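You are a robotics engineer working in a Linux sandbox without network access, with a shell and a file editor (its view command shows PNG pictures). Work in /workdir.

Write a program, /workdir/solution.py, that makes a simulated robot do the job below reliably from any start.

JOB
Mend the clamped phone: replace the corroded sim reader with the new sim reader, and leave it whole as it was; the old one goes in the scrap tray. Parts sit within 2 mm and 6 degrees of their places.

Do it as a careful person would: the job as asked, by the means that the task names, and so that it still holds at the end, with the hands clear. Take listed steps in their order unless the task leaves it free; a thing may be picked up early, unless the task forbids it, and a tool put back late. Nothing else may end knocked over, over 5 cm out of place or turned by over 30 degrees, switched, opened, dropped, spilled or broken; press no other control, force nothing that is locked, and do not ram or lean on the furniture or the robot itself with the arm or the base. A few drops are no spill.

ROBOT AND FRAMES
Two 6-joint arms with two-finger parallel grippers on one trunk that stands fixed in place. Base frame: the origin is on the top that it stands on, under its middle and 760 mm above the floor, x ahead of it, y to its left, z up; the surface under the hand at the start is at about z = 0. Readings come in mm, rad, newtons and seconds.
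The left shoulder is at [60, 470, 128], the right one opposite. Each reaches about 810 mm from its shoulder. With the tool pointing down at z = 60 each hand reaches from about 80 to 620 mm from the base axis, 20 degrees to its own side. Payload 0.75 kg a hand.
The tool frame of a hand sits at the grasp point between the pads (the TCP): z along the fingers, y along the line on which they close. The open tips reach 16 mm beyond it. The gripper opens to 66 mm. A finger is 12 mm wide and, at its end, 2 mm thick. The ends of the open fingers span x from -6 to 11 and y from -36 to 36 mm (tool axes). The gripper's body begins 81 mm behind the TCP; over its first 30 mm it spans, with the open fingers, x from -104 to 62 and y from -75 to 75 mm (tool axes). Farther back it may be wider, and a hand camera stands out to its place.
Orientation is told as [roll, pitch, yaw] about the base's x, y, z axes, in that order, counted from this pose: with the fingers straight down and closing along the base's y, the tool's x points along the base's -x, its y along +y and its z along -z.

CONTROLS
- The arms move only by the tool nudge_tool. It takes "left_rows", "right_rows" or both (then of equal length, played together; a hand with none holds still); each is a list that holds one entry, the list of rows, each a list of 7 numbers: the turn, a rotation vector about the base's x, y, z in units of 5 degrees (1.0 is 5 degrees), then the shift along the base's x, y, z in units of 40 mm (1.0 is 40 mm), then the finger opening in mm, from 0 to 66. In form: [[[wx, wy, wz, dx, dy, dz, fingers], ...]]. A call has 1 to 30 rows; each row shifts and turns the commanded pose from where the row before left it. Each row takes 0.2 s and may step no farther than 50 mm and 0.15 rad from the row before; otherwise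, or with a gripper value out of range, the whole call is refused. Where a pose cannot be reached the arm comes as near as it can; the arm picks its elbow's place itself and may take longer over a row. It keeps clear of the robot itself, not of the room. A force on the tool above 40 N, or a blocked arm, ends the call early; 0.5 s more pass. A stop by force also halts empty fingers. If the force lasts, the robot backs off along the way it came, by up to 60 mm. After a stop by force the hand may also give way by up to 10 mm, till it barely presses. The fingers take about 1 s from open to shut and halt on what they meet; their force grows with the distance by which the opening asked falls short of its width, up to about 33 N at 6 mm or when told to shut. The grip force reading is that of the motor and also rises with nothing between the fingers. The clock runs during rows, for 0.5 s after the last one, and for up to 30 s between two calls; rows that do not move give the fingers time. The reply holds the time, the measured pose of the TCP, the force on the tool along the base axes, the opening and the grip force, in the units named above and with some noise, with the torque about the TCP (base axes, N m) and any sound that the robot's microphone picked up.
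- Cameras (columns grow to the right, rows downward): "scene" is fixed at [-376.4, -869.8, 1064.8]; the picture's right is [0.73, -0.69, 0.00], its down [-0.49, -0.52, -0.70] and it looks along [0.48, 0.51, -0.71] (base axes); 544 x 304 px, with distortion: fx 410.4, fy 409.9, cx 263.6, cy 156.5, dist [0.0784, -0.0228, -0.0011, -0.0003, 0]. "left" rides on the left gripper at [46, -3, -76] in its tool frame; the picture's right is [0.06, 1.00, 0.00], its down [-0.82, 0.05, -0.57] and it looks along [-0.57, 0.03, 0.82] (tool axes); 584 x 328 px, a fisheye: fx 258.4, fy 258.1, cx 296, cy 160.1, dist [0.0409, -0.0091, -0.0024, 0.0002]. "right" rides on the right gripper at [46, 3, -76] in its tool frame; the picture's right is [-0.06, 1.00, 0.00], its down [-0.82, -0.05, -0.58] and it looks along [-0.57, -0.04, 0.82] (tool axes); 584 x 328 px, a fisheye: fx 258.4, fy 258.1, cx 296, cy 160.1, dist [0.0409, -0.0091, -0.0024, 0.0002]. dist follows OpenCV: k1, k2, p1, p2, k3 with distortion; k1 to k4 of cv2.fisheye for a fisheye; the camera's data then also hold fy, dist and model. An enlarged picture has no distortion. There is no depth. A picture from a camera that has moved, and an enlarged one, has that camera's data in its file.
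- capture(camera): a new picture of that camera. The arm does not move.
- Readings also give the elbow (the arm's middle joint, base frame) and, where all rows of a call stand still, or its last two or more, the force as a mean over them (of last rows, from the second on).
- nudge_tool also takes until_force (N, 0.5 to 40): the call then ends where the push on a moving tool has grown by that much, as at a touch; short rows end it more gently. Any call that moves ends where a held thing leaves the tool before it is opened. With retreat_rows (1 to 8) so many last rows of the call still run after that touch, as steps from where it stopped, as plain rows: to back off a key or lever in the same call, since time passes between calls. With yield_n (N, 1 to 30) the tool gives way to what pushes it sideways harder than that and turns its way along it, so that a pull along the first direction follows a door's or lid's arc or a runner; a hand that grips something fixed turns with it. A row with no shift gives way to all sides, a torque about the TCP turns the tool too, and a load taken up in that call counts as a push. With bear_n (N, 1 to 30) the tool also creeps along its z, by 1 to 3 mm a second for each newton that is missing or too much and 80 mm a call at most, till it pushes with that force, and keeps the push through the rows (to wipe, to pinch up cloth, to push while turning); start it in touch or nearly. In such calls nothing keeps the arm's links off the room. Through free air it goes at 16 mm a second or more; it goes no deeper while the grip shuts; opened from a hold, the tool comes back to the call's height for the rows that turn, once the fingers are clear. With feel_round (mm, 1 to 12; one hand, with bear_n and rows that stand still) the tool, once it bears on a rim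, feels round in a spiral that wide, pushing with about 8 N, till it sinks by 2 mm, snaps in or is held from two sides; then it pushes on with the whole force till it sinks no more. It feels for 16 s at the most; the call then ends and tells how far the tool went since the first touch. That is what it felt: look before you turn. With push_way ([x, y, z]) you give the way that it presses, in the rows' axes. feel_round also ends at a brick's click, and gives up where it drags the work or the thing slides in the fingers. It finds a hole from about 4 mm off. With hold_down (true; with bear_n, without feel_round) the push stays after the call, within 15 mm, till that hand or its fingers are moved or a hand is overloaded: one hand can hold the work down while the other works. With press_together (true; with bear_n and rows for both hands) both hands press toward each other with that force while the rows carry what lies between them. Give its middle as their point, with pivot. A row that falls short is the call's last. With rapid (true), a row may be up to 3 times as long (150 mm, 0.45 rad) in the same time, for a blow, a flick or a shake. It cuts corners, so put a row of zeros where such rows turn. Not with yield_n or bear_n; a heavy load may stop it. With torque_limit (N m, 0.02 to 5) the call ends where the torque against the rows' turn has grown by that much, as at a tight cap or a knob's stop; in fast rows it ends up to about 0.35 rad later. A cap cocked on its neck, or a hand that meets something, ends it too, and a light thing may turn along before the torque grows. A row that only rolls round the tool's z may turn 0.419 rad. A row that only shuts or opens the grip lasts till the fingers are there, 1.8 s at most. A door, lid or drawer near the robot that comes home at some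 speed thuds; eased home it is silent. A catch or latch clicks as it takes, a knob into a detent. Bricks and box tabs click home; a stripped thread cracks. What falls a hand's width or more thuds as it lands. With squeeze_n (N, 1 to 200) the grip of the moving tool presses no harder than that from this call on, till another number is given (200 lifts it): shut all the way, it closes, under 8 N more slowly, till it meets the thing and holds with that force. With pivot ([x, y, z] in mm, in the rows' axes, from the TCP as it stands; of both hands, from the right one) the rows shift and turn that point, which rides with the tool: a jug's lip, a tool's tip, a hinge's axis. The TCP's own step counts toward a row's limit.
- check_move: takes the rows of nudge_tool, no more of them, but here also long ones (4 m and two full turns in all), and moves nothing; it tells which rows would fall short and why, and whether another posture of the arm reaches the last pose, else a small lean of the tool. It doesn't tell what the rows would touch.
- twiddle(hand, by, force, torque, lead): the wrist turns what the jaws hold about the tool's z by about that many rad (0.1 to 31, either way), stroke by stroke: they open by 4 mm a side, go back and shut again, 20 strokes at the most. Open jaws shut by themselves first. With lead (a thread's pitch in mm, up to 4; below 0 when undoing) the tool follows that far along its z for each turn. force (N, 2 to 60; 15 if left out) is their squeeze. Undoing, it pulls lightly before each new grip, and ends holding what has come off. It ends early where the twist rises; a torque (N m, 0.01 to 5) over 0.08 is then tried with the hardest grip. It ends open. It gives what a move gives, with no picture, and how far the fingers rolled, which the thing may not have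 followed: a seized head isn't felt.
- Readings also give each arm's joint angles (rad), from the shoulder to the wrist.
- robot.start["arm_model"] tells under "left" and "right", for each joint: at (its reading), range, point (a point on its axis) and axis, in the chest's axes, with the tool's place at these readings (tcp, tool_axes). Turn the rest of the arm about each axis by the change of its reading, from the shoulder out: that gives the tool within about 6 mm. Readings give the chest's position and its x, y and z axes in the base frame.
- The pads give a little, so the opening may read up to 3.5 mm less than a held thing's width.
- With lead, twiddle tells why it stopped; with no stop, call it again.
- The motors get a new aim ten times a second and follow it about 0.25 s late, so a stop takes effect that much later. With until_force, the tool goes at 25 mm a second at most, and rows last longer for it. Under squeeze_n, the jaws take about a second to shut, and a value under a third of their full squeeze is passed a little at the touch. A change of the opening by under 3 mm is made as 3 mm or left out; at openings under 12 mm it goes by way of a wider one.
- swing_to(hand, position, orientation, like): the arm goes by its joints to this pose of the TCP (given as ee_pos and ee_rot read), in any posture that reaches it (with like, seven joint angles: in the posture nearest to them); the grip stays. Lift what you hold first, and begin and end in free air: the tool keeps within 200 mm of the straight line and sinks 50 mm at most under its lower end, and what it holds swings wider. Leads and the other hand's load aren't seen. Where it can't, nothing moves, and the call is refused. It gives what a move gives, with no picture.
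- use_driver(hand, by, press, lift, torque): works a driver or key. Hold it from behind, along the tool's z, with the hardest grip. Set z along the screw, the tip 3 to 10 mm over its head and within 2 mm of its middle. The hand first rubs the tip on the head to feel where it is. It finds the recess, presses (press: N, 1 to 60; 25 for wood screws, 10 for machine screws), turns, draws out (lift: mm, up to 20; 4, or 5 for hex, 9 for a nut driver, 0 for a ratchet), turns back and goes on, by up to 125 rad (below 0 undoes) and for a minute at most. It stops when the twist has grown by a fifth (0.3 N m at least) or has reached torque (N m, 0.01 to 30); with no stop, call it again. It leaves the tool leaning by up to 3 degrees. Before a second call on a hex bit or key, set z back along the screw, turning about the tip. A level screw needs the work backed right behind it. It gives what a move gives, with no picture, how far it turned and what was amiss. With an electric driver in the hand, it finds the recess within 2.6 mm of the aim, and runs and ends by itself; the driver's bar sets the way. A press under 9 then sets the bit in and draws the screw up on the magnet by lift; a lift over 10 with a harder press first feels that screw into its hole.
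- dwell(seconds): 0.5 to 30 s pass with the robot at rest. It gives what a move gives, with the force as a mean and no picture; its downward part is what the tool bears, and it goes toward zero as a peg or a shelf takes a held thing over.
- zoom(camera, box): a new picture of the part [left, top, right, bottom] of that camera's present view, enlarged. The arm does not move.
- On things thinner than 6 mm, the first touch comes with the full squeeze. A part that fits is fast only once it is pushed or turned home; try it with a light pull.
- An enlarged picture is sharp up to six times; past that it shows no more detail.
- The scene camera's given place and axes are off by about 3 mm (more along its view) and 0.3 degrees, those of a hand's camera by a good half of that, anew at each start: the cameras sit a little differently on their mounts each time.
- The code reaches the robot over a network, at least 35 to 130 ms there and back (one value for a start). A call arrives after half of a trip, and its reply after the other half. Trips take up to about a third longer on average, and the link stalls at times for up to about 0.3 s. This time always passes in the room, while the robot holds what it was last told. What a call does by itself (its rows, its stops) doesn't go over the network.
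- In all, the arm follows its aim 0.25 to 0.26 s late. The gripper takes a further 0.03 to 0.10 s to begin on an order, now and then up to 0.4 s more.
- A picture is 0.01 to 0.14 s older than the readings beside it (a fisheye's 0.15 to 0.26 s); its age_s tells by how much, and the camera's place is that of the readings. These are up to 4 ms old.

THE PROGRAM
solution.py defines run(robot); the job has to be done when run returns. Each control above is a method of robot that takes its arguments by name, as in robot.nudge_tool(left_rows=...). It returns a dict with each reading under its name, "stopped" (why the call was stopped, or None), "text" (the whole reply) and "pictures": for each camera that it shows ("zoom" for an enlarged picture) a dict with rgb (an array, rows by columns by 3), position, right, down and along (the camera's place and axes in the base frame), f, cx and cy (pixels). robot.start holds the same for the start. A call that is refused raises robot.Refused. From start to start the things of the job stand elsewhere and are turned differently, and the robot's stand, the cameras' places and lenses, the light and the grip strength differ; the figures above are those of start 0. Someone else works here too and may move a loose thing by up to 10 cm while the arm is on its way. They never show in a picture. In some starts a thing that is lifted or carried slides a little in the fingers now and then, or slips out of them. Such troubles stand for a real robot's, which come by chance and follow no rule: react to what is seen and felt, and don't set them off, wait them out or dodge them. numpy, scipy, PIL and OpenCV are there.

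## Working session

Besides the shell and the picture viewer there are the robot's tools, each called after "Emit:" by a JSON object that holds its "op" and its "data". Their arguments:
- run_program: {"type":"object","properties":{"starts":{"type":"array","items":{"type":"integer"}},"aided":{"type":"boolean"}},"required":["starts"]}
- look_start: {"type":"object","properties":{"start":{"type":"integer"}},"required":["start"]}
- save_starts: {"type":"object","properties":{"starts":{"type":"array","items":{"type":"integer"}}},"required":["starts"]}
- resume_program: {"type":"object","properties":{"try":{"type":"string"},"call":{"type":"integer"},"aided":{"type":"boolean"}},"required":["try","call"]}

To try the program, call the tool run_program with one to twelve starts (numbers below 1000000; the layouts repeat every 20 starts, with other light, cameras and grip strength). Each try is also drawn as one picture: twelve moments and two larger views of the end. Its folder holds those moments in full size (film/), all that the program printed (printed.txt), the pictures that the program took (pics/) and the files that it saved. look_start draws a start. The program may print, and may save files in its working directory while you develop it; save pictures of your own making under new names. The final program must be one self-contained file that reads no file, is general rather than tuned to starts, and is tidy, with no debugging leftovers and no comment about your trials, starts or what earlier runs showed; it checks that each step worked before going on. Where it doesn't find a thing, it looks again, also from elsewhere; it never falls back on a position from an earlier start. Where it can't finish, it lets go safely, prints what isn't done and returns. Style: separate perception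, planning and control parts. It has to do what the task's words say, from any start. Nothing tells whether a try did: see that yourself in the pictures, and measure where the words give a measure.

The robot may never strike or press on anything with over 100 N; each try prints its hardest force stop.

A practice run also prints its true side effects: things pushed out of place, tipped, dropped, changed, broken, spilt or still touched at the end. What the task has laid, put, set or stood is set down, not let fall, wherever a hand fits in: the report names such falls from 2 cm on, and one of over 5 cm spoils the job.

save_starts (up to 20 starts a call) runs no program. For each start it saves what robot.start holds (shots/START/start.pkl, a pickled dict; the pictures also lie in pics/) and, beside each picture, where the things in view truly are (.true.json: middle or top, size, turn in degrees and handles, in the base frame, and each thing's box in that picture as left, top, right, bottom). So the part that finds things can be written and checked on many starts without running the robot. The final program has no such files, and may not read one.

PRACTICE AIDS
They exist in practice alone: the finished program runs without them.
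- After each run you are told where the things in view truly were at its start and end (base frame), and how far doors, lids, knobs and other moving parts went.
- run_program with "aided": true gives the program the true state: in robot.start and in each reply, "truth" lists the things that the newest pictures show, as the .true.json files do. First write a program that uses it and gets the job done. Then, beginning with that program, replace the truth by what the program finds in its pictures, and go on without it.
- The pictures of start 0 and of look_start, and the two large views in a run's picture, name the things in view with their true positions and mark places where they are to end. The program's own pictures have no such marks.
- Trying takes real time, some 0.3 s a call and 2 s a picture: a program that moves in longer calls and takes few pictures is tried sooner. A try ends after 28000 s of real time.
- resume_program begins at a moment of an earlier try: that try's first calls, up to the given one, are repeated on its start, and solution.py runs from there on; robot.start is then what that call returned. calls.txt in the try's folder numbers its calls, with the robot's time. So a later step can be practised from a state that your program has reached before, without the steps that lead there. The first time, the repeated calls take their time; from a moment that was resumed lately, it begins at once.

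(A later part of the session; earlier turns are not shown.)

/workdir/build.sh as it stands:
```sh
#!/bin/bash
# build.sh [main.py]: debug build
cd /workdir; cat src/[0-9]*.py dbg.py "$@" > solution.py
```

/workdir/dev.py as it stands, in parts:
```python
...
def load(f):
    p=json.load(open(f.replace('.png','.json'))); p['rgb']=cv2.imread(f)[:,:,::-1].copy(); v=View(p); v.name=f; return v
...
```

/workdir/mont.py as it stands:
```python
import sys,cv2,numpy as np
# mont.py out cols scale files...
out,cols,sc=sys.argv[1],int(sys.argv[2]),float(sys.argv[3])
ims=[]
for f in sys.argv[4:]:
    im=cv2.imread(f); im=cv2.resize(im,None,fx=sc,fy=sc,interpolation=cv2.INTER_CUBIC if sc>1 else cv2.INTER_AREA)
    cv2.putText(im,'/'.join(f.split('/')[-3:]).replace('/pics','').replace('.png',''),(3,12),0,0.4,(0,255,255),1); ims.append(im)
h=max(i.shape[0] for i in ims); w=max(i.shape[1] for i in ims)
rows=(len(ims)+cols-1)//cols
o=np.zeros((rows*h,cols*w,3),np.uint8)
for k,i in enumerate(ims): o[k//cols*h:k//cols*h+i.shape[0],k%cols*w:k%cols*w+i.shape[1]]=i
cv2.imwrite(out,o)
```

View /workdir/runs/026_start0/film.png

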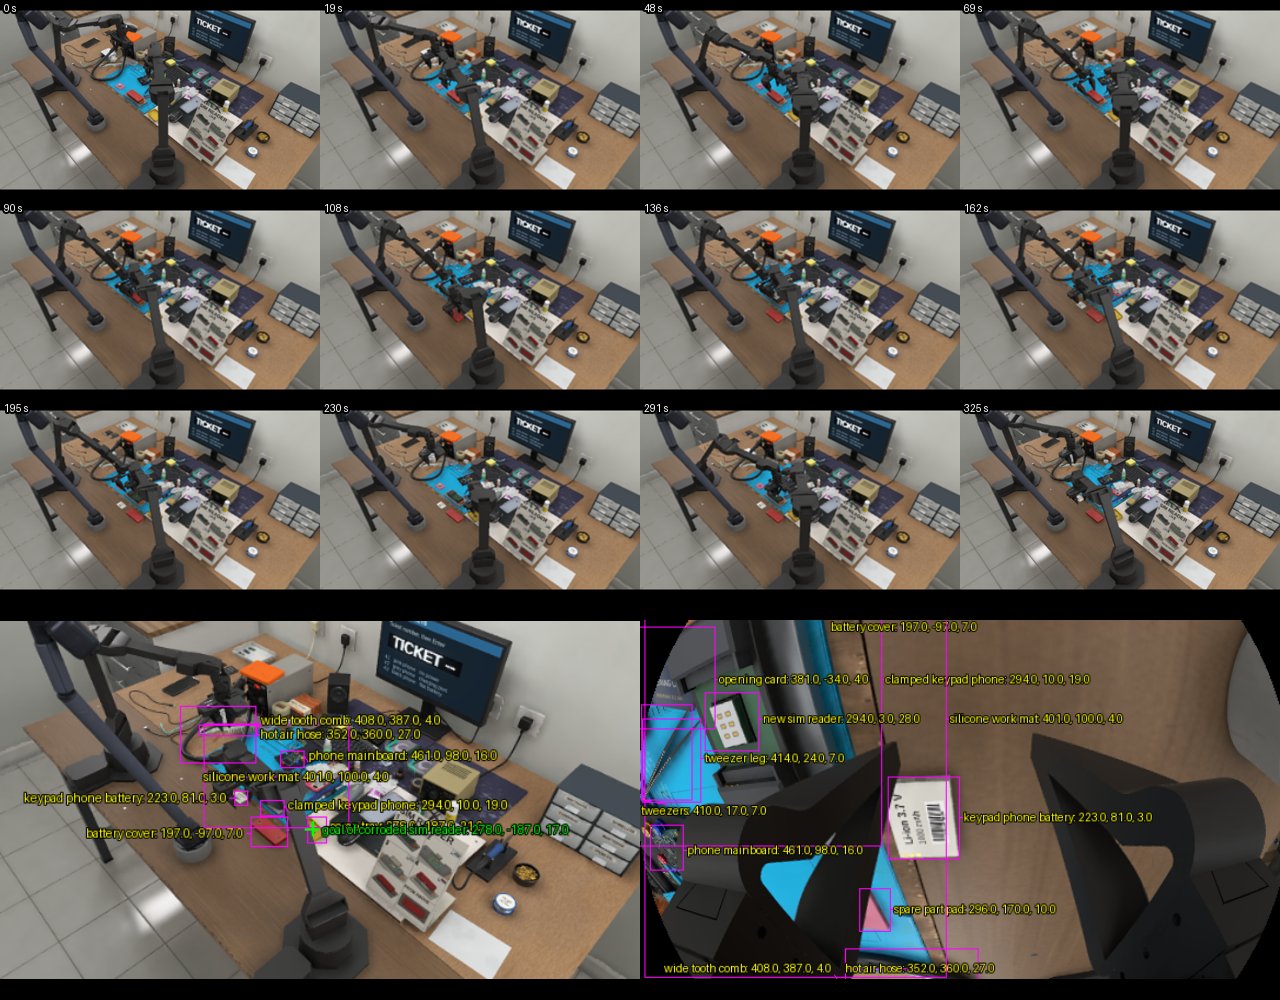

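```bash
cd /workdir && python3 - <<'E'
import pickle
L=pickle.load(open('runs/026_start0/log.pkl','rb'))
for i in (41,147):
    print(i,[l for l in L[i-1][2]['text'].split('\n') if not l.startswith(('right_','chest'))])
E
cat > exp2.py <<'E'
def run(robot):
    r=robot.capture(camera='right')
    for t in r['truth']:
        if any(k in str(t)[:80] for k in ('sim reader','phone battery','keypad')): print(t)
E
./build.sh exp2.py; python3 mont.py pics/a.png 4 0.6 runs/026_start0/m018.jpg runs/026_start0/m030.jpg runs/026_start0/m034.jpg runs/026_start0/m035.jpg runs/026_start0/m037.jpg runs/026_start0/m021.jpg runs/026_start0/m024.jpg runs/026_start0/m026.jpg
```

```text
41 ['clock: 74.9', 'left_ee_pos: [301.8, 49.2, 28.9]', 'left_ee_rot: [0.03, -0.82, -1.512]', 'left_contact_force: [-4.8, 3.7, 19.5]', 'left_mean force: [-4.23, 5.81, 14.85]', 'left_still pressing with: 18', 'left_moment: [-0.16, 0.34, -0.04]', 'left_gripper_width: 59.0', 'left_finger_force: 0.3', 'left_joint angles: [0.88, 0.347, 0.0, 2.068, 1.576, 0.419, -2.033]', 'left_elbow: [161.0, 347.9, 389.9]', "left joints allow a turn about the tool's z of: [0.873, -5.061]"]
147 ['clock: 303.4', 'left_ee_pos: [290.7, -8.3, 41.5]', 'left_ee_rot: [0.005, -0.04, -1.559]', 'left_contact_force: [-3.5, 4.4, 20.8]', 'left_mean force: [-4.02, 6.75, 20.13]', 'left_moment: [0.51, 0.19, 0.0]', 'left_gripper_width: 14.8', 'left_finger_force: 32.6', 'left_joint angles: [1.117, 0.681, 0.0, 1.169, 0.012, 1.255, -0.445]', 'left_elbow: [163.1, 259.0, 323.9]', "left joints allow a turn about the tool's z of: [2.618, -3.491]", 'heard: snap']
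```

Emit:
{"op": "resume_program", "data": {"try": "026_start0", "call": 157, "aided": true}}

```text
start 0: the program ran to its end; ended at 325 s after 1 calls; force stops 0; side effects: none; picture: runs/027_start0/film.png
truly, at the start (base frame, mm): clamped keypad phone middle [293.0, 10.0, 19.0], turned -90.0 degrees; new sim reader middle [295.0, 170.0, 18.0], turned -90.0 degrees; battery cover middle [293.0, 10.0, 32.0], turned -90.0 degrees; scrap tray top [278.0, -187.0, 17.0], turned -97.0 degrees; scrap tray middle [278.0, -187.0, 21.0], turned -97.0 degrees; opening card middle [380.0, -34.0, 4.0], turned -20.0 degrees; glue remover middle [454.0, -174.0, 28.0], turned 9.0 degrees; toothbrush middle [446.0, -91.0, 12.0], turned -4.0 degrees; precision screwdriver middle [440.0, -108.0, 12.0], turned -3.0 degrees; right mouse button middle [380.0, -263.0, 37.0], slid to -0.0 (shut 0.0, open 1.0); scroll wheel middle [379.0, -276.0, 41.0], turned to 0.0 degrees (shut 0.0, open 360.0); computer mouse middle [355.0, -277.0, 32.0], turned 4.0 degrees; left mouse button middle [382.0, -289.0, 37.0], slid to -0.0 (shut 0.0, open 1.0); slim screwdriver middle [486.0, -129.0, 4.0], turned 0.0 degrees; spare part pad middle [295.0, 170.0, 10.0], turned -90.0 degrees; tweezer leg middle [413.0, 24.0, 7.0], turned to -0.0 degrees (shut 0.0, open 5.0)
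truly, at the end (base frame, mm): clamped keypad phone middle [294.0, 10.0, 19.0], turned -90.0 degrees; keypad phone battery middle [223.0, 81.0, 3.0], turned -91.0 degrees; new sim reader middle [294.0, 3.0, 28.0], turned -90.0 degrees; battery cover middle [197.0, -97.0, 7.0], turned -89.0 degrees; scrap tray top [278.0, -187.0, 17.0], turned -97.0 degrees; spare part pad middle [296.0, 170.0, 10.0], turned -90.0 degrees; opening card middle [381.0, -34.0, 4.0], turned -20.0 degrees; hot air hose middle [352.0, 360.0, 27.0]; tweezer leg middle [414.0, 24.0, 7.0], turned to -0.0 degrees (shut 0.0, open 5.0); silicone work mat middle [401.0, 100.0, 4.0], turned -90.0 degrees; tweezers middle [410.0, 17.0, 7.0], turned -159.0 degrees; magnet pin middle [422.0, 97.0, 16.0], turned -85.0 degrees; scrap tray middle [278.0, -187.0, 21.0], turned -97.0 degrees; magnet pin middle [461.0, 125.0, 16.0], turned -85.0 degrees; phone mainboard middle [461.0, 98.0, 16.0], turned -85.0 degrees; wide tooth comb middle [408.0, 387.0, 4.0], turned -33.0 degrees
truly, parts that move: right mouse button slides from 0 (shut) to 1 (open) mm: -0 at the start, -0 to -0 on the way, -0 at the end; scroll wheel turns from 0 (shut) to 360 (open) degrees: 0 at the start, 0 to 0 on the way, 0 at the end; left mouse button slides from 0 (shut) to 1 (open) mm: -0 at the start, -0 to -0 on the way, -0 at the end; tweezer leg turns from 0 (shut) to 5 (open) degrees: -0 at the start, -0 to -0 on the way, -0 at the end
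{'name': 'clamped keypad phone', 'centre': [294.0, 10.0, 19.0], 'size': [156.0, 74.0, 33.0], 'yaw': -90.0, 'tilt': 0, 'foot_top_z': [3.0, 36.0]}
{'name': 'keypad phone battery', 'centre': [223.0, 81.0, 3.0], 'size': [54.0, 36.0, 6.0], 'yaw': -91.0, 'tilt': 0, 'foot_top_z': [0.0, 6.0]}
{'name': 'new sim reader', 'centre': [294.0, 3.0, 28.0], 'size': [20.0, 16.0, 5.0], 'yaw': -90.0, 'tilt': 0, 'foot_top_z': [25.0, 30.0]}
```

View /workdir/pics/a.png

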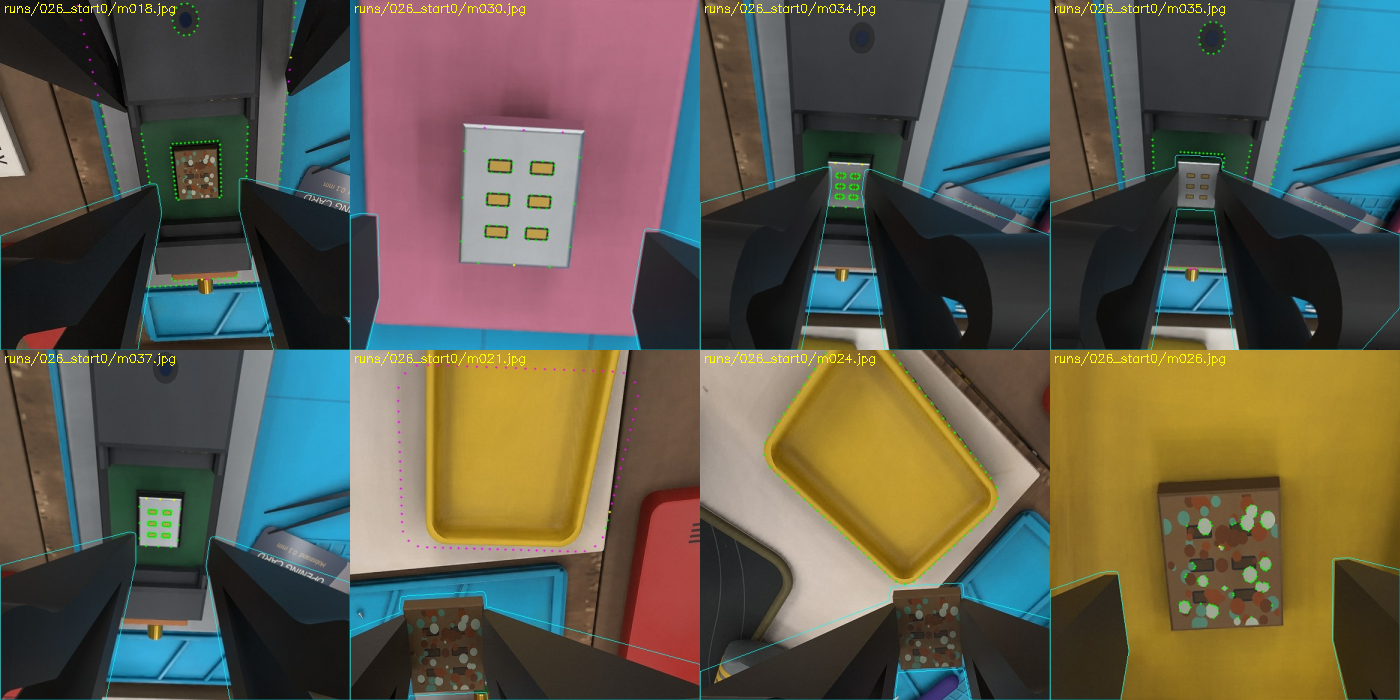

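```bash
cd /workdir && wc -l src/*.py && cat build.sh && cat src/00_head.py src/10_geometry.py src/20_tracking.py
```

```text
   15 src/00_head.py
   75 src/10_geometry.py
  187 src/20_tracking.py
   90 src/30_models.py
   85 src/40_finding.py
  216 src/50_arm.py
   91 src/55_eyes.py
  153 src/60_things.py
   63 src/70_planning.py
  256 src/80_job.py
 1231 total
#!/bin/bash
# build.sh [main.py]: debug build
cd /workdir; cat src/[0-9]*.py dbg.py "$@" > solution.py
"""Replace the corroded SIM reader of a clamped phone with a new one.

The cover and the battery come off and are laid aside, the old reader goes into the scrap tray, and the new
reader, the battery and the cover are pressed home. The arms' readings are several degrees off, so every
grip and every fit is aimed by matching models of the parts to the hand cameras' pictures.

Lengths are in mm, angles in rad, forces in N; a pose is a 4 x 4 matrix.
"""
from dataclasses import dataclass

import cv2
import numpy as np
from scipy.ndimage import gaussian_filter1d
from scipy.spatial.transform import Rotation


# ======================================================================================================
# Geometry
# ======================================================================================================

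UP = np.array([0.0, 0.0, 1.0])
POINTING_DOWN = np.diag([-1.0, 1.0, -1.0])


def rot(vector):
    """The rotation matrix of a rotation vector."""
    return cv2.Rodrigues(np.asarray(vector, float))[0]


def rotvec(matrix):
    return Rotation.from_matrix(matrix).as_rotvec()


def pose(rotation=None, position=(0, 0, 0)):
    result = np.eye(4)
    if rotation is not None:
        result[:3, :3] = rotation
    result[:3, 3] = position
    return result


def flat_pose(x, y, z, yaw):
    return pose(rot(UP * yaw), (x, y, z))


def shift(x=0.0, y=0.0, z=0.0):
    return pose(None, (x, y, z))


def inv(a):
    return pose(a[:3, :3].T, -a[:3, :3].T @ a[:3, 3])


def apply(a, points):
    return np.asarray(points, float) @ a[:3, :3].T + a[:3, 3]


def from_step(step):
    """The pose made of a shift and a rotation vector."""
    return pose(rot(step[3:]), step[:3])


def to_step(a):
    return np.r_[a[:3, 3], rotvec(a[:3, :3])]


def gap(goal, now):
    """The shift and the turn, along the outer axes, that lead from one pose to another."""
    return np.r_[goal[:3, 3] - now[:3, 3], rotvec(goal[:3, :3] @ now[:3, :3].T)]


def moved(a, step):
    return pose(rot(step[3:]) @ a[:3, :3], a[:3, 3] + step[:3])


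def yaw_of(a):
    return np.arctan2(a[1, 0], a[0, 0])


def tilt_of(a):
    return np.arccos(np.clip(a[2, 2], -1, 1))


def wrapped(angle, period=2 * np.pi):
    return (angle + period / 2) % period - period / 2


def unit(vectors):
    return vectors / (np.linalg.norm(vectors, axis=-1, keepdims=True) + 1e-12)


# ======================================================================================================
# Perception: pictures and edge matching
# ======================================================================================================

class View:
    """A picture with its lens, a fisheye or a pinhole. `camera` is its pose as the robot reads it."""

    def __init__(self, picture):
        self.rgb = np.asarray(picture["rgb"], np.float32)
        self.focal = np.array([picture["f"], picture.get("fy", picture["f"])])
        self.centre = np.array([picture["cx"], picture["cy"]])
        self.fisheye = np.array(picture["dist"]) if picture.get("model") == "fisheye" else None
        axes = np.array([picture["right"], picture["down"], picture["along"]]).T
        self.camera = pose(Rotation.from_matrix(axes).as_matrix(), picture["position"])
        self.size = np.array(self.rgb.shape[1::-1])
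        self.blind = np.zeros(self.rgb.shape[:2], np.uint8)

    def _stretch(self, angle):
        return 1 + sum(k * angle ** (2 * i + 2) for i, k in enumerate(self.fisheye))

    def project(self, points):
        points = np.asarray(points, float)
        if self.fisheye is None:
            return points[..., :2] / np.maximum(points[..., 2:], 1e-3) * self.focal + self.centre
        radius = np.maximum(np.hypot(points[..., 0], points[..., 1]), 1e-9)
        angle = np.arctan2(radius, points[..., 2])
        return points[..., :2] * (angle * self._stretch(angle) / radius)[..., None] * self.focal + self.centre

    def rays(self, pixels):
        flat = (np.asarray(pixels, float) - self.centre) / self.focal
        if self.fisheye is None:
            return unit(np.concatenate([flat, np.ones_like(flat[..., :1])], -1))
        radius = np.maximum(np.linalg.norm(flat, axis=-1, keepdims=True), 1e-9)
        angle = radius
        for _ in range(8):
            angle = radius / self._stretch(angle)
        return np.concatenate([flat * np.sin(angle) / radius, np.cos(angle)], -1)

    def colours(self, pixels):
        pixels = np.asarray(pixels, np.float32)
        grid = pixels if pixels.ndim == 3 else pixels[None]
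        found = cv2.remap(self.rgb, grid, None, cv2.INTER_LINEAR, borderMode=cv2.BORDER_REPLICATE)
        return found if pixels.ndim == 3 else found[0]

    def shows(self, pixels):
        """Which pixels lie in the picture and are not covered."""
        inside = np.all((pixels > 3) & (pixels < self.size - 4), axis=-1)
        at = np.clip(np.round(pixels), 0, self.size - 1).astype(int)
        return inside & (self.blind[at[..., 1], at[..., 0]] == 0)

    def cover(self, corners, margin=3):
        """Marks what a convex body, given by its corners in the camera's frame, hides."""
        share = np.linspace(0, 1, 7)[:, None, None, None]
        between = (corners[None, :, None] * share + corners[None, None] * (1 - share)).reshape(-1, 3)
        hull = cv2.convexHull(np.clip(self.project(between[between[:, 2] > 5]), -5000, 5000).astype(np.int32))
        cv2.fillConvexPoly(self.blind, hull, 1)
        cv2.polylines(self.blind, [hull], True, 1, 2 * margin)


class Edges:
    """Samples along a model's edges: place, direction along, direction outward, and the mix of red, green
    and blue that falls off outward."""

    def __init__(self, points, along, outward, tint):
        self.points = np.asarray(points, float).reshape(-1, 3)
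        self.along, self.outward, self.tint = (np.broadcast_to(np.asarray(a, float), self.points.shape)
                                               for a in (along, outward, tint))

    def _arrays(self):
        return self.points, self.along, self.outward, self.tint

    def __len__(self):
        return len(self.points)

    def __getitem__(self, chosen):
        return Edges(*(a[chosen] for a in self._arrays()))

    def __add__(self, other):
        return Edges(*(np.vstack(pair) for pair in zip(self._arrays(), other._arrays())))

    def shifted(self, by):
        return Edges(self.points + by, self.along, self.outward, self.tint)

    def facing(self, eye):
        return ((eye - self.points) * self.outward).sum(1) > 0

    def silhouette(self, eye, foot):
        """Of an upright body's top outline: where a side is in view, its foot bounds the body instead."""
        points = self.points.copy()
        points[self.facing(eye), 2] = foot
        return Edges(points, self.along, self.outward, self.tint)

    def unhidden(self, eye, boxes):
        """The samples whose line of sight passes none of the boxes, each a pair of opposite corners."""
        sight = eye - self.points
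        sight = np.where(np.abs(sight) < 1e-9, 1e-9, sight)
        seen = np.ones(len(self), bool)
        for corners in boxes:
            crossings = (np.array(corners, float)[:, None] - self.points) / sight
            enters, leaves = np.maximum(crossings.min(0).max(1), 0), crossings.max(0).min(1)
            seen &= (leaves - enters) * np.linalg.norm(sight, axis=1) < 0.3
        return self[seen]


def line(start, end, outward, tint, count):
    start, end = np.array(start, float), np.array(end, float)
    share = (np.arange(count)[:, None] + 0.5) / count
    return Edges(start + share * (end - start), unit(end - start), outward, tint)


def arc(x, y, z, radius, tint, count, begin=0.0, sweep=2 * np.pi):
    angles = begin + (np.arange(count) + 0.5) / count * sweep
    outward = np.c_[np.cos(angles), np.sin(angles), np.zeros(count)]
    return Edges(outward * radius + (x, y, z), np.cross(UP, outward), outward, tint)


def rectangle(half_x, half_y, z, tint, counts, x=0.0, y=0.0, radius=0.0):
    """A level outline; `counts` are the samples on a side along x and on a side along y."""
    run_x, run_y = half_x - radius, half_y - radius
    sides = [line((x - run_x, y + s * half_y, z), (x + run_x, y + s * half_y, z), (0, s, 0), tint, counts[0])
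             + line((x + s * half_x, y - run_y, z), (x + s * half_x, y + run_y, z), (s, 0, 0), tint, counts[1])
             for s in (-1, 1)]
    if radius > 2:
        sides += [arc(x + sx * run_x, y + sy * run_y, z, radius, tint, 3, i * np.pi / 2, np.pi / 2)
                  for i, (sx, sy) in enumerate([(1, 1), (-1, 1), (-1, -1), (1, -1)])]
    return sum(sides[1:], sides[0])


@dataclass
class Match:
    """A model's pose in the camera's frame, how sure it is, and how much of the model the picture bears out."""
    pose: np.ndarray
    information: np.ndarray
    agreeing: int
    share: float

    @property
    def worth(self):
        return self.agreeing * self.share


def find_edges(view, at, edges, reach):
    """Seeks each edge across its expected line. Gives the places found, the lines' normals, and which hold."""
    pixels = view.project(apply(at, edges.points))
    tangent = unit(view.project(apply(at, edges.points + 0.1 * edges.along)) - pixels)
    normal = np.c_[tangent[:, 1], -tangent[:, 0]]
    outward = view.project(apply(at, edges.points + 0.1 * edges.outward)) - pixels
    normal *= np.sign((normal * outward).sum(1))[:, None]
    offsets = np.arange(-reach - 3, reach + 3.01, 0.5)
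    track = pixels[:, None] + offsets[None, :, None] * normal[:, None]
    profile = sum(view.colours(track + aside * tangent[:, None]) for aside in (-1.5, 0, 1.5)) / 3
    fall = -2 * gaussian_filter1d((profile * edges.tint[:, None]).sum(-1), 2, axis=1, order=1)
    peaks = np.zeros(fall.shape, bool)
    peaks[:, 1:-1] = (fall[:, 1:-1] >= fall[:, :-2]) & (fall[:, 1:-1] > fall[:, 2:])
    peaks &= view.shows(track) & (np.abs(offsets) <= reach)
    worth = np.where(peaks, fall, 0) * (1 - 0.6 * (offsets / (reach + 3)) ** 2)
    best, rows = np.clip(worth.argmax(1), 1, len(offsets) - 2), np.arange(len(edges))
    before, peak, after = (fall[rows, best + i] for i in (-1, 0, 1))
    offset = offsets[best] + 0.25 * np.clip((before - after) / np.minimum(before - 2 * peak + after, -1e-6), -2, 2)
    in_view = view.shows(pixels)
    return pixels + offset[:, None] * normal, normal, in_view & (worth.max(1) > 2.0), in_view


def match_edges(view, guess, model, spread, reaches):
    """Fits a model's pose to a picture from coarse to fine.

    `model(eye, fine)` gives the edges seen from a place in the model's frame; `spread` tells how far the
    pose may lie from the guess along and about the model's axes; `reaches` are the search widths in pixels.
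    """
    at, prior = guess, np.diag(1 / np.square(spread))
    probes = np.diag([1e-2] * 3 + [1e-4] * 3)
    for reach in reaches:
        edges = model(inv(at)[:3, 3], reach <= 4)
        found, normal, holds, in_view = find_edges(view, at, edges, reach)
        for scale in np.array([2, 2, 1, 1, 1]) * max(reach / 3, 1.0):
            pixels = view.project(apply(at, edges.points))
            miss = ((found - pixels) * normal).sum(1)
            slope = np.array([((view.project(apply(at @ from_step(p), edges.points)) - pixels) * normal).sum(1)
                              / p.sum() for p in probes]).T
            weight = holds / (1 + (miss / scale) ** 2) ** 2 / (0.4 * reach) ** 2
            information = slope.T @ (slope * weight[:, None])
            pull = slope.T @ (weight * miss) + prior @ to_step(inv(at) @ guess)
            at = at @ from_step(np.linalg.solve(information + prior, pull))
    agreeing = holds & (np.abs(miss) < 1.5)
    return Match(at, information, int(agreeing.sum()), agreeing.sum() / max(in_view.sum(), 1))
```

```bash
cd /workdir && cat src/30_models.py src/40_finding.py
```

```text
# ======================================================================================================
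# Perception: models of the things
# ======================================================================================================
# A thing's frame lies in the middle of its underside, x along its length. The phone's frame lies on the
# bench under its middle, x toward the speaker and the clamp's screw.

RED_FALLS = (1, -1, 0)
GREEN_FALLS = (-0.6, 1.2, -0.6)
ORANGE_FALLS = (1, 0, -1)
YELLOW_FALLS = (0.5, 0.5, -1)
GOLD_FALLS = (1, 0, -0.5)
GOLD_ON_WHITE = (0, 0, -1)
GREY_ON_BLUE = (1.5, 0, -0.5)
BLACK_ON_GREEN = (0, -1.3, 0)
LIGHT_FALLS = (0.4, 0.4, 0.2)
DARK_FALLS = (-0.33, -0.33, -0.33)

BAY = 7.08
PLATE_TOP = 13.4


def finger_edges(opening):
    """The fingers' outline, in the frame of the point between their tips."""
    sides = []
    for s in (-1, 1):
        pad = s * (opening / 2 - 0.05)
        sides.append(line((4, pad, 0), (-4, pad, 0), (0, -s, 0), DARK_FALLS, 12)
                     + line((-5.36, pad + 0.1 * s, -1), (-12.1, pad + 2 * s, -20), (-1, -s, 0), DARK_FALLS, 12)
                     + line((5.19, pad + 2.08 * s, -1), (8.75, pad + 11.1 * s, -20), (1, 0.3 * s, 1), DARK_FALLS, 12))
    return sides[0] + sides[1]


def finger_bodies(opening):
    """The corners of a wedge round each finger, in the same frame."""
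    corners = np.array([(x + flare * up, opening / 2 + y + lean * up, -up) for up in (0, 60)
                        for x, flare in ((5, 0.22), (-5, -0.37)) for y, lean in ((0, 0.09), (1.7, 0.52))])
    return [corners, corners * (1, -1, 1)]


def phone_edges(eye, fine):
    """The clamp and the bare phone."""
    body, screw = ((-56, -24, 13), (56, 24, 24)), ((65, -5, 13), (79, 5, 24))
    blocks = [((-52, -22, 24), (-20, 22, 36)), ((34, -22, 24), (52, 22, 36)),
              ((-20, -21, 24), (-14, 21, 30)), ((28, -21, 24), (34, 21, 30))]
    plate = rectangle(78.15, 36.72, PLATE_TOP, GREY_ON_BLUE, (40, 24))
    edges = plate.unhidden(eye, [body, screw, ((-66, -17.5, 13), (66, 17.5, 25))])
    edges += rectangle(11.45, 9.45, 26.8, BLACK_ON_GREEN, (12, 12), x=BAY).silhouette(eye, 25.05)
    for s in (-1, 1):
        jaw = rectangle(4.6, 16.67, 24.3, ORANGE_FALLS, (3, 12), x=s * 60.65)
        edges += jaw[~jaw.facing(eye) & (jaw.outward[:, 0] * s > -0.5)].unhidden(eye, [body, screw])
        edges += line((-10, s * 20.05, 25.05), (24, s * 20.05, 25.05), (0, s, 0), GREEN_FALLS, 14)
        for x in (-5, 0, 5) if fine else ():
            edges += rectangle(1.05, 0.85, 25.2, GOLD_FALLS, (2, 2), x=BAY + x, y=4 * s)
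    return edges.unhidden(eye, blocks) + arc(-42.05, 0, 36.15, 3.68, DARK_FALLS, 14)


def cover_edges(eye, fine):
    edges = rectangle(56.0, 23.78, 13.9, RED_FALLS, (36, 16), radius=5.8).silhouette(eye, 0.0)
    edges += arc(-42.36, 0, 14.15, 5.05, (0, 0.7, 0.7), 16)
    for i in range(4) if fine else ():
        edges += rectangle(0.57, 6.06, 13.9, (-1, 0, 0), (1, 4), x=41.96 + (i - 1.5) * 2.43)
    return edges


def battery_edges(eye, fine):
    outline = rectangle(27.08, 18.08, 5.8, LIGHT_FALLS, (20, 16))
    edges = outline[~outline.facing(eye)]
    for y in (6.05, 10.1, 14.15):
        edges += rectangle(1.52, 1.24, 5.8, GOLD_ON_WHITE, (2, 3), x=-24.73, y=y)
    return edges


CONTACTS = [(x, y) for x in (-4.74, 0, 4.74) for y in (-2.84, 2.84)]


def new_reader_edges(eye, fine):
    edges = rectangle(9.75, 7.75, 4.5, LIGHT_FALLS, (3, 3) if fine else (12, 12))
    for x, y in CONTACTS:
        edges += rectangle(0.97, 1.66, 4.55, GOLD_ON_WHITE, (2, 3), x=x, y=y)
    return edges


def tray_edges(eye, fine):
    return rectangle(40, 30, 16, YELLOW_FALLS, (20, 14), radius=8.3).silhouette(eye, 14)


def box_corners(half_x, half_y, foot, top):
    return np.array([(x, y, z) for x in (-half_x, half_x) for y in (-half_y, half_y) for z in (foot, top)], float)


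# ======================================================================================================
# Perception: finding things whose place isn't known
# ======================================================================================================

PATTERN_SCALE = 2.0


def flat_view(view, plane, half_x, half_y, scale):
    """A picture redrawn onto a plane, given in the camera's frame, and which of it was in view."""
    x, y = np.meshgrid(*(np.arange(-half * scale, half * scale + 0.5) / scale for half in (half_x, half_y)))
    points = apply(plane, np.dstack([x, y, np.zeros_like(x)]))
    pixels = view.project(points)
    return view.colours(pixels), view.shows(pixels) & (points[..., 2] > 0)


def is_red(r, g, b):
    return (g < 0.63 * r) & (b < 0.63 * r) & (g < b + 0.13 * r) & (r > 60)


def is_yellow(r, g, b):
    return (b < 0.62 * g) & (g > 0.68 * r) & (g < 1.1 * r) & (r > 70)


def is_green(r, g, b):
    return (g > 1.15 * r) & (g > 1.15 * b)


def is_pink(r, g, b):
    return (g < 0.85 * r) & (g > 0.45 * r) & (b > 0.97 * g) & (r > 90)


def find_patches(view, plane, reach, has_colour, length, width):
    """Oblong patches of a colour and a size on a plane, best first, as poses in the plane's frame."""
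    picture, shown = flat_view(view, plane, reach, reach, 1.0)
    mask = (has_colour(*picture.transpose(2, 0, 1)) & shown).astype(np.uint8)
    mask = cv2.morphologyEx(mask, cv2.MORPH_OPEN, np.ones((3, 3), np.uint8))
    patches = []
    for outline in cv2.findContours(mask, cv2.RETR_EXTERNAL, cv2.CHAIN_APPROX_SIMPLE)[0]:
        (x, y), sides, angle = cv2.minAreaRect(outline)
        misfit = np.abs(np.log((np.sort(sides) + 1) / (width, length))).max()
        if misfit < 0.35 and cv2.contourArea(outline) > 0.7 * sides[0] * sides[1]:
            yaw = np.radians(angle + (90 if sides[1] > sides[0] else 0))
            patches.append((misfit, flat_pose(x - reach, y - reach, 0, yaw)))
    return [place for _, place in sorted(patches, key=lambda patch: patch[0])]


def find_pattern(view, plane, reach, pattern):
    """The pose on a plane at which a pattern fits the picture best, and how well it does."""
    picture, shown = flat_view(view, plane, reach, reach, PATTERN_SCALE)
    picture = cv2.GaussianBlur(picture, (0, 0), 0.8) * shown[..., None]
    picture += np.random.default_rng(0).normal(0, 3, picture.shape).astype(np.float32)
    pattern, middle = cv2.GaussianBlur(pattern, (0, 0), 0.8), reach * PATTERN_SCALE
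    best = (-1.0, None)
    for degrees in np.arange(0, 360, 5 if pattern.shape[1] > 50 else 9):
        turned = cv2.warpAffine(picture, cv2.getRotationMatrix2D((middle, middle), float(degrees), 1),
                                picture.shape[1::-1], borderMode=cv2.BORDER_REFLECT)
        _, score, _, corner = cv2.minMaxLoc(cv2.matchTemplate(turned, pattern, cv2.TM_CCOEFF_NORMED))
        place = (np.array(corner) + (np.array(pattern.shape[1::-1]) - 1) / 2 - middle) / PATTERN_SCALE
        place = flat_pose(0, 0, 0, np.radians(degrees)) @ shift(*place)
        if score > best[0] and np.abs(place[:2, 3]).max() < reach:
            best = (score, place)
    return best


def new_reader_pattern():
    """The new reader's top: gold contacts on bright metal."""
    x, y = np.meshgrid(*(np.arange(-half * PATTERN_SCALE, half * PATTERN_SCALE + 0.5) / PATTERN_SCALE
                         for half in (9, 7)))
    gold = sum((np.abs(x - at_x) < 0.97) & (np.abs(y - at_y) < 1.66) for at_x, at_y in CONTACTS)
    return np.where(gold[..., None], (150, 115, 55), (200, 195, 190)).astype(np.float32)


def edges_of_pattern(picture, scale, z, count=90):
    """Makes a model of the sharpest edges in a picture of a thing's top."""
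    slopes = np.stack([cv2.Sobel(cv2.GaussianBlur(picture, (0, 0), 1), -1, *way) for way in ((1, 0), (0, 1))], -2)
    strength = np.linalg.norm(slopes, axis=(-2, -1))
    strength[:3] = strength[-3:] = strength[:, :3] = strength[:, -3:] = 0
    peaks = np.argwhere((strength == cv2.dilate(strength, np.ones((3, 3)))) & (strength > 0))
    rows, columns = peaks[np.argsort(-strength[tuple(peaks.T)])[:count]].T
    across, _, tint = np.linalg.svd(slopes[rows, columns])
    outward = np.c_[across[:, :, 0], np.zeros(len(rows))]
    places = (np.c_[columns, rows] - (np.array(picture.shape[1::-1]) - 1) / 2) / scale
    return Edges(np.c_[places, np.full(len(rows), z)], np.cross(UP, outward), outward, -tint[:, 0])
```

```bash
cd /workdir && cat src/50_arm.py
```

```text
# ======================================================================================================
# Control: one arm
# ======================================================================================================

TIP = shift(4, 0, 16)
OPEN = 66.0
TURNING_JOINTS = [0, 1, 3, 4, 5, 6]
SHOULDER, ELBOW, ROLL = 1, 2, 5
DEAD_BAND = np.array([3.5, 16.0, 4.0, 1.5, 1.5, 2.0]) * 1e-3
RUN_UP = np.array([9.0, -52.0, 28.0, 4.0, -26.0, 8.0]) * 1e-3
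RUN_IN = (1.0, 1.0, 0.6, 0.35, 0.18, 0.08, 0.03, 0.0)
STRAIGHTEST_ELBOW = 0.45


class Setback(Exception):
    """A step went wrong in a way that another attempt may mend."""


class Chain:
    """An arm's kinematics as the robot tells them, from its joints to the point between the finger tips."""

    def __init__(self, start, side):
        model = start["arm_model"][side]
        chest = pose(np.array(start["chest axes"]).T, start["chest position"])
        self.rest = np.array(model["at"])[TURNING_JOINTS]
        self.ranges = np.array(model["range"])[TURNING_JOINTS]
        self.points = apply(chest, model["point"])[TURNING_JOINTS]
        self.axes = unit(np.array(model["axis"])[TURNING_JOINTS] @ chest[:3, :3].T)
        axes = Rotation.from_matrix(np.array(model["tool_axes"]).T).as_matrix()
        self.rest_tip = chest @ pose(axes, model["tcp"]) @ TIP

    def _links(self, joints):
        links = [np.eye(4)]
        for axis, point, angle in zip(self.axes, self.points, joints - self.rest):
            turn = rot(axis * angle)
            links.append(links[-1] @ pose(turn, point - turn @ point))
        return links

    def forward(self, joints):
        return self._links(joints)[-1] @ self.rest_tip

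    def jacobian(self, joints):
        links = self._links(joints)
        tip = (links[-1] @ self.rest_tip)[:3, 3]
        axes = np.array([link[:3, :3] @ axis for link, axis in zip(links, self.axes)])
        points = np.array([apply(link, point) for link, point in zip(links, self.points)])
        return np.vstack([np.cross(axes, tip - points).T, axes.T])

    def inverse(self, goal, joints):
        joints, weights = np.array(joints), np.array([1, 1, 1, 200, 200, 200.0])
        for _ in range(60):
            miss = gap(goal, self.forward(joints)) * weights
            if np.linalg.norm(miss) < 1e-3:
                break
            slope = self.jacobian(joints) * weights[:, None]
            step = np.linalg.solve(slope.T @ slope + np.eye(6), slope.T @ miss)
            joints += step * min(1, 0.3 / np.abs(step).max())
        joints[ROLL] = wrapped(joints[ROLL])
        return joints


class Arm:
    """Moves the point between one hand's finger tips to true poses, in spite of friction and joint offsets.

    Friction lets each joint lag behind its aim by up to its dead band; `slack` is that lag at present, and
    `lead` is how far the aims must lie from the joints' goals in a landing.
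    """

    def __init__(self, robot, side):
        self.robot, self.side = robot, side
        self.chain = Chain(robot.start, side)
        self.reading = robot.start
        self.offsets = np.zeros(6)
        self.command = pose(POINTING_DOWN, self.read("ee_pos")) @ TIP
        self.slack, self.lead, self.landings = np.zeros(6), np.zeros(6), 0
        self.opening = OPEN
        self.sounds = ""
        self.settled = True

    def read(self, name):
        return np.array(self.reading[f"{self.side}_{name}"])

    @property
    def width(self):
        return float(self.read("gripper_width"))

    @property
    def read_tip(self):
        return pose(Rotation.from_euler("xyz", self.read("ee_rot")).as_matrix() @ POINTING_DOWN,
                    self.read("ee_pos")) @ TIP

    @property
    def joints(self):
        """The joint readings, refined by the finer reading of the pose."""
        coarse = self.read("joint angles")[TURNING_JOINTS]
        weights = 1 / np.array([0.2] * 3 + [4e-4] * 3)
        slope = self.chain.jacobian(coarse) * weights[:, None]
        miss = gap(self.read_tip, self.chain.forward(coarse)) * weights
        return coarse + np.linalg.solve(slope.T @ slope + np.eye(6) / 6e-4 ** 2, slope.T @ miss)

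    def correction(self, joints, offsets):
        """What turns a pose that is read at these joint readings into the true one."""
        return self.chain.forward(joints + offsets) @ inv(self.chain.forward(joints))

    @property
    def tip(self):
        return self.correction(self.joints, self.offsets) @ self.read_tip

    def joints_for(self, goal):
        return self.chain.inverse(goal, self.joints + self.offsets) - self.offsets

    def reaches(self, goal, spare=0.05):
        """Whether the arm gets to a pose, with so much to spare in each joint and more in the elbow."""
        joints = self.joints_for(goal)
        low, high = self.chain.ranges.T
        return bool(np.linalg.norm(gap(goal, self.chain.forward(joints + self.offsets))) < 0.1
                    and joints[ELBOW] > STRAIGHTEST_ELBOW + 5 * spare
                    and np.all((joints > low + spare) & (joints < high - spare)))

    @property
    def aim(self):
        return self.chain.inverse(self.command, self.joints)

    def _rows(self, start, end, row_mm):
        """Rows between two commanded poses. The robot rounds each shift to 0.1 mm, so they keep to that grid."""
        start, end = start @ inv(TIP), end @ inv(TIP)
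        step = gap(end, start)
        count = int(max(1, np.ceil(np.linalg.norm(step[:3]) / row_mm), np.ceil(np.linalg.norm(step[3:]) / 0.14)))
        shifts = np.diff(np.round(np.linspace(start[:3, 3], end[:3, 3], count + 1), 1), axis=0)
        return [[float(v) for v in (*np.degrees(step[3:]) / 5 / count, *by / 40, self.opening)] for by in shifts]

    def send(self, *aims, still=4, row_mm=25.0, **options):
        """Takes the command along straight lines through these joint aims. Tells why it was stopped, if it was."""
        path = [self.command, *map(self.chain.forward, aims)]
        rows = [row for start, end in zip(path, path[1:]) for row in self._rows(start, end, row_mm)]
        rows += [[0, 0, 0, 0, 0, 0, float(self.opening)]] * still
        before, self.settled = self.aim - self.joints, still >= 6
        for first in range(0, len(rows), 30):
            self.reading = self.robot.nudge_tool(**{f"{self.side}_rows": [rows[first:first + 30]]}, **options)
            self.sounds += str(self.reading.get("heard", ""))
            if self.reading["stopped"]:
                break
        self.command = path[-1]
        if "now the measured one" in self.reading["text"]:
            self.command, self.landings = self.read_tip, 0
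        self.slack = np.clip(self.slack + self.aim - self.joints - before, -DEAD_BAND, DEAD_BAND)
        return self.reading["stopped"]

    def step_to(self, goal, **options):
        """One coarse move to a true pose, which first takes up the slack of every joint."""
        joints = self.joints
        turn = self.joints_for(goal) - joints
        aim = self.aim + DEAD_BAND * np.sign(turn) - self.slack
        halfway = [aim + turn / 2] if abs(turn[ROLL]) > 2 else []
        stopped = self.send(aim, *halfway, aim + turn, **options)
        turned = np.abs(self.joints - joints) > 0.02
        self.slack[turned], self.landings = (DEAD_BAND * np.sign(turn))[turned], 0
        return stopped

    def land(self, goal):
        """One fine move. A short run-up brings each joint in from the same side every time, the tip from above."""
        slack = -DEAD_BAND * np.sign(RUN_UP)
        if not self.landings:
            self.lead = self.aim - self.joints - self.slack + slack
        aim = self.joints_for(goal) + self.lead
        lifted = aim + RUN_UP * (np.arange(6) == SHOULDER)
        stopped = self.send(lifted, *(aim + RUN_UP * share for share in RUN_IN), still=6)
        if not stopped:
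            self.slack, self.landings = slack, self.landings + 1
            self.lead += (aim - self.joints - self.lead) / min(self.landings, 2.5)
        return stopped

    def go_to(self, goal, within=6.0, height_within=None, tries=6):
        """Moves till the tip is that near a true pose, sideways and in height. Tells whether it is."""
        if not self.reaches(goal, spare=0.0):
            raise Setback(f"the {self.side} hand can't reach there")
        for left in range(tries, -1, -1):
            miss = gap(goal, self.tip)
            if (np.hypot(*miss[:2]) < within and abs(miss[2]) < (height_within or within)
                    and np.linalg.norm(miss[3:]) < 0.015 + within * 0.005 and (self.landings or within > 3)):
                return True
            near = np.hypot(*miss[:2]) < 12 and abs(miss[2]) < 35 and np.linalg.norm(miss[3:]) < 0.15
            if not left or (self.land if near and within <= 3 else self.step_to)(goal):
                return False

    def _upward(self, wrist):
        """The joint turns that lift the tip straight up by 1 mm; `wrist` weighs the wrist's part in them."""
        slope = self.chain.jacobian(self.joints + self.offsets)[:3]
        weighted = slope.T * np.array([1, 1, 1, wrist, wrist, 0])[:, None]
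        return weighted @ np.linalg.solve(slope @ weighted, UP)

    def poised_over(self, goal, height):
        """The pose from which sinking by that height leads to a goal."""
        return self.chain.forward(self.joints_for(goal) + self.offsets + self._upward(0) * height)

    def sink(self, depth):
        """Goes straight down after a landing, with no joint turning back."""
        steps = np.linspace(0, depth, 3 + int(depth / 2))[1:]
        return self.send(*(self.aim - self._upward(0) * steps[:, None]))

    def pull(self, height):
        """Goes straight up, sharing the load between the shoulder and the elbow."""
        upward = self._upward(12)
        aim = self.aim + (DEAD_BAND * np.sign(upward) - self.slack) * (np.abs(upward) > 2e-4)
        self.landings = 0
        return self.send(aim, aim + upward * height / 2, aim + upward * height, still=2)

    def settle(self):
        if not self.settled:
            self.reading, self.settled = self.robot.dwell(seconds=0.6), True

    def set_fingers(self, opening):
        self.opening = opening
        self.send()
```

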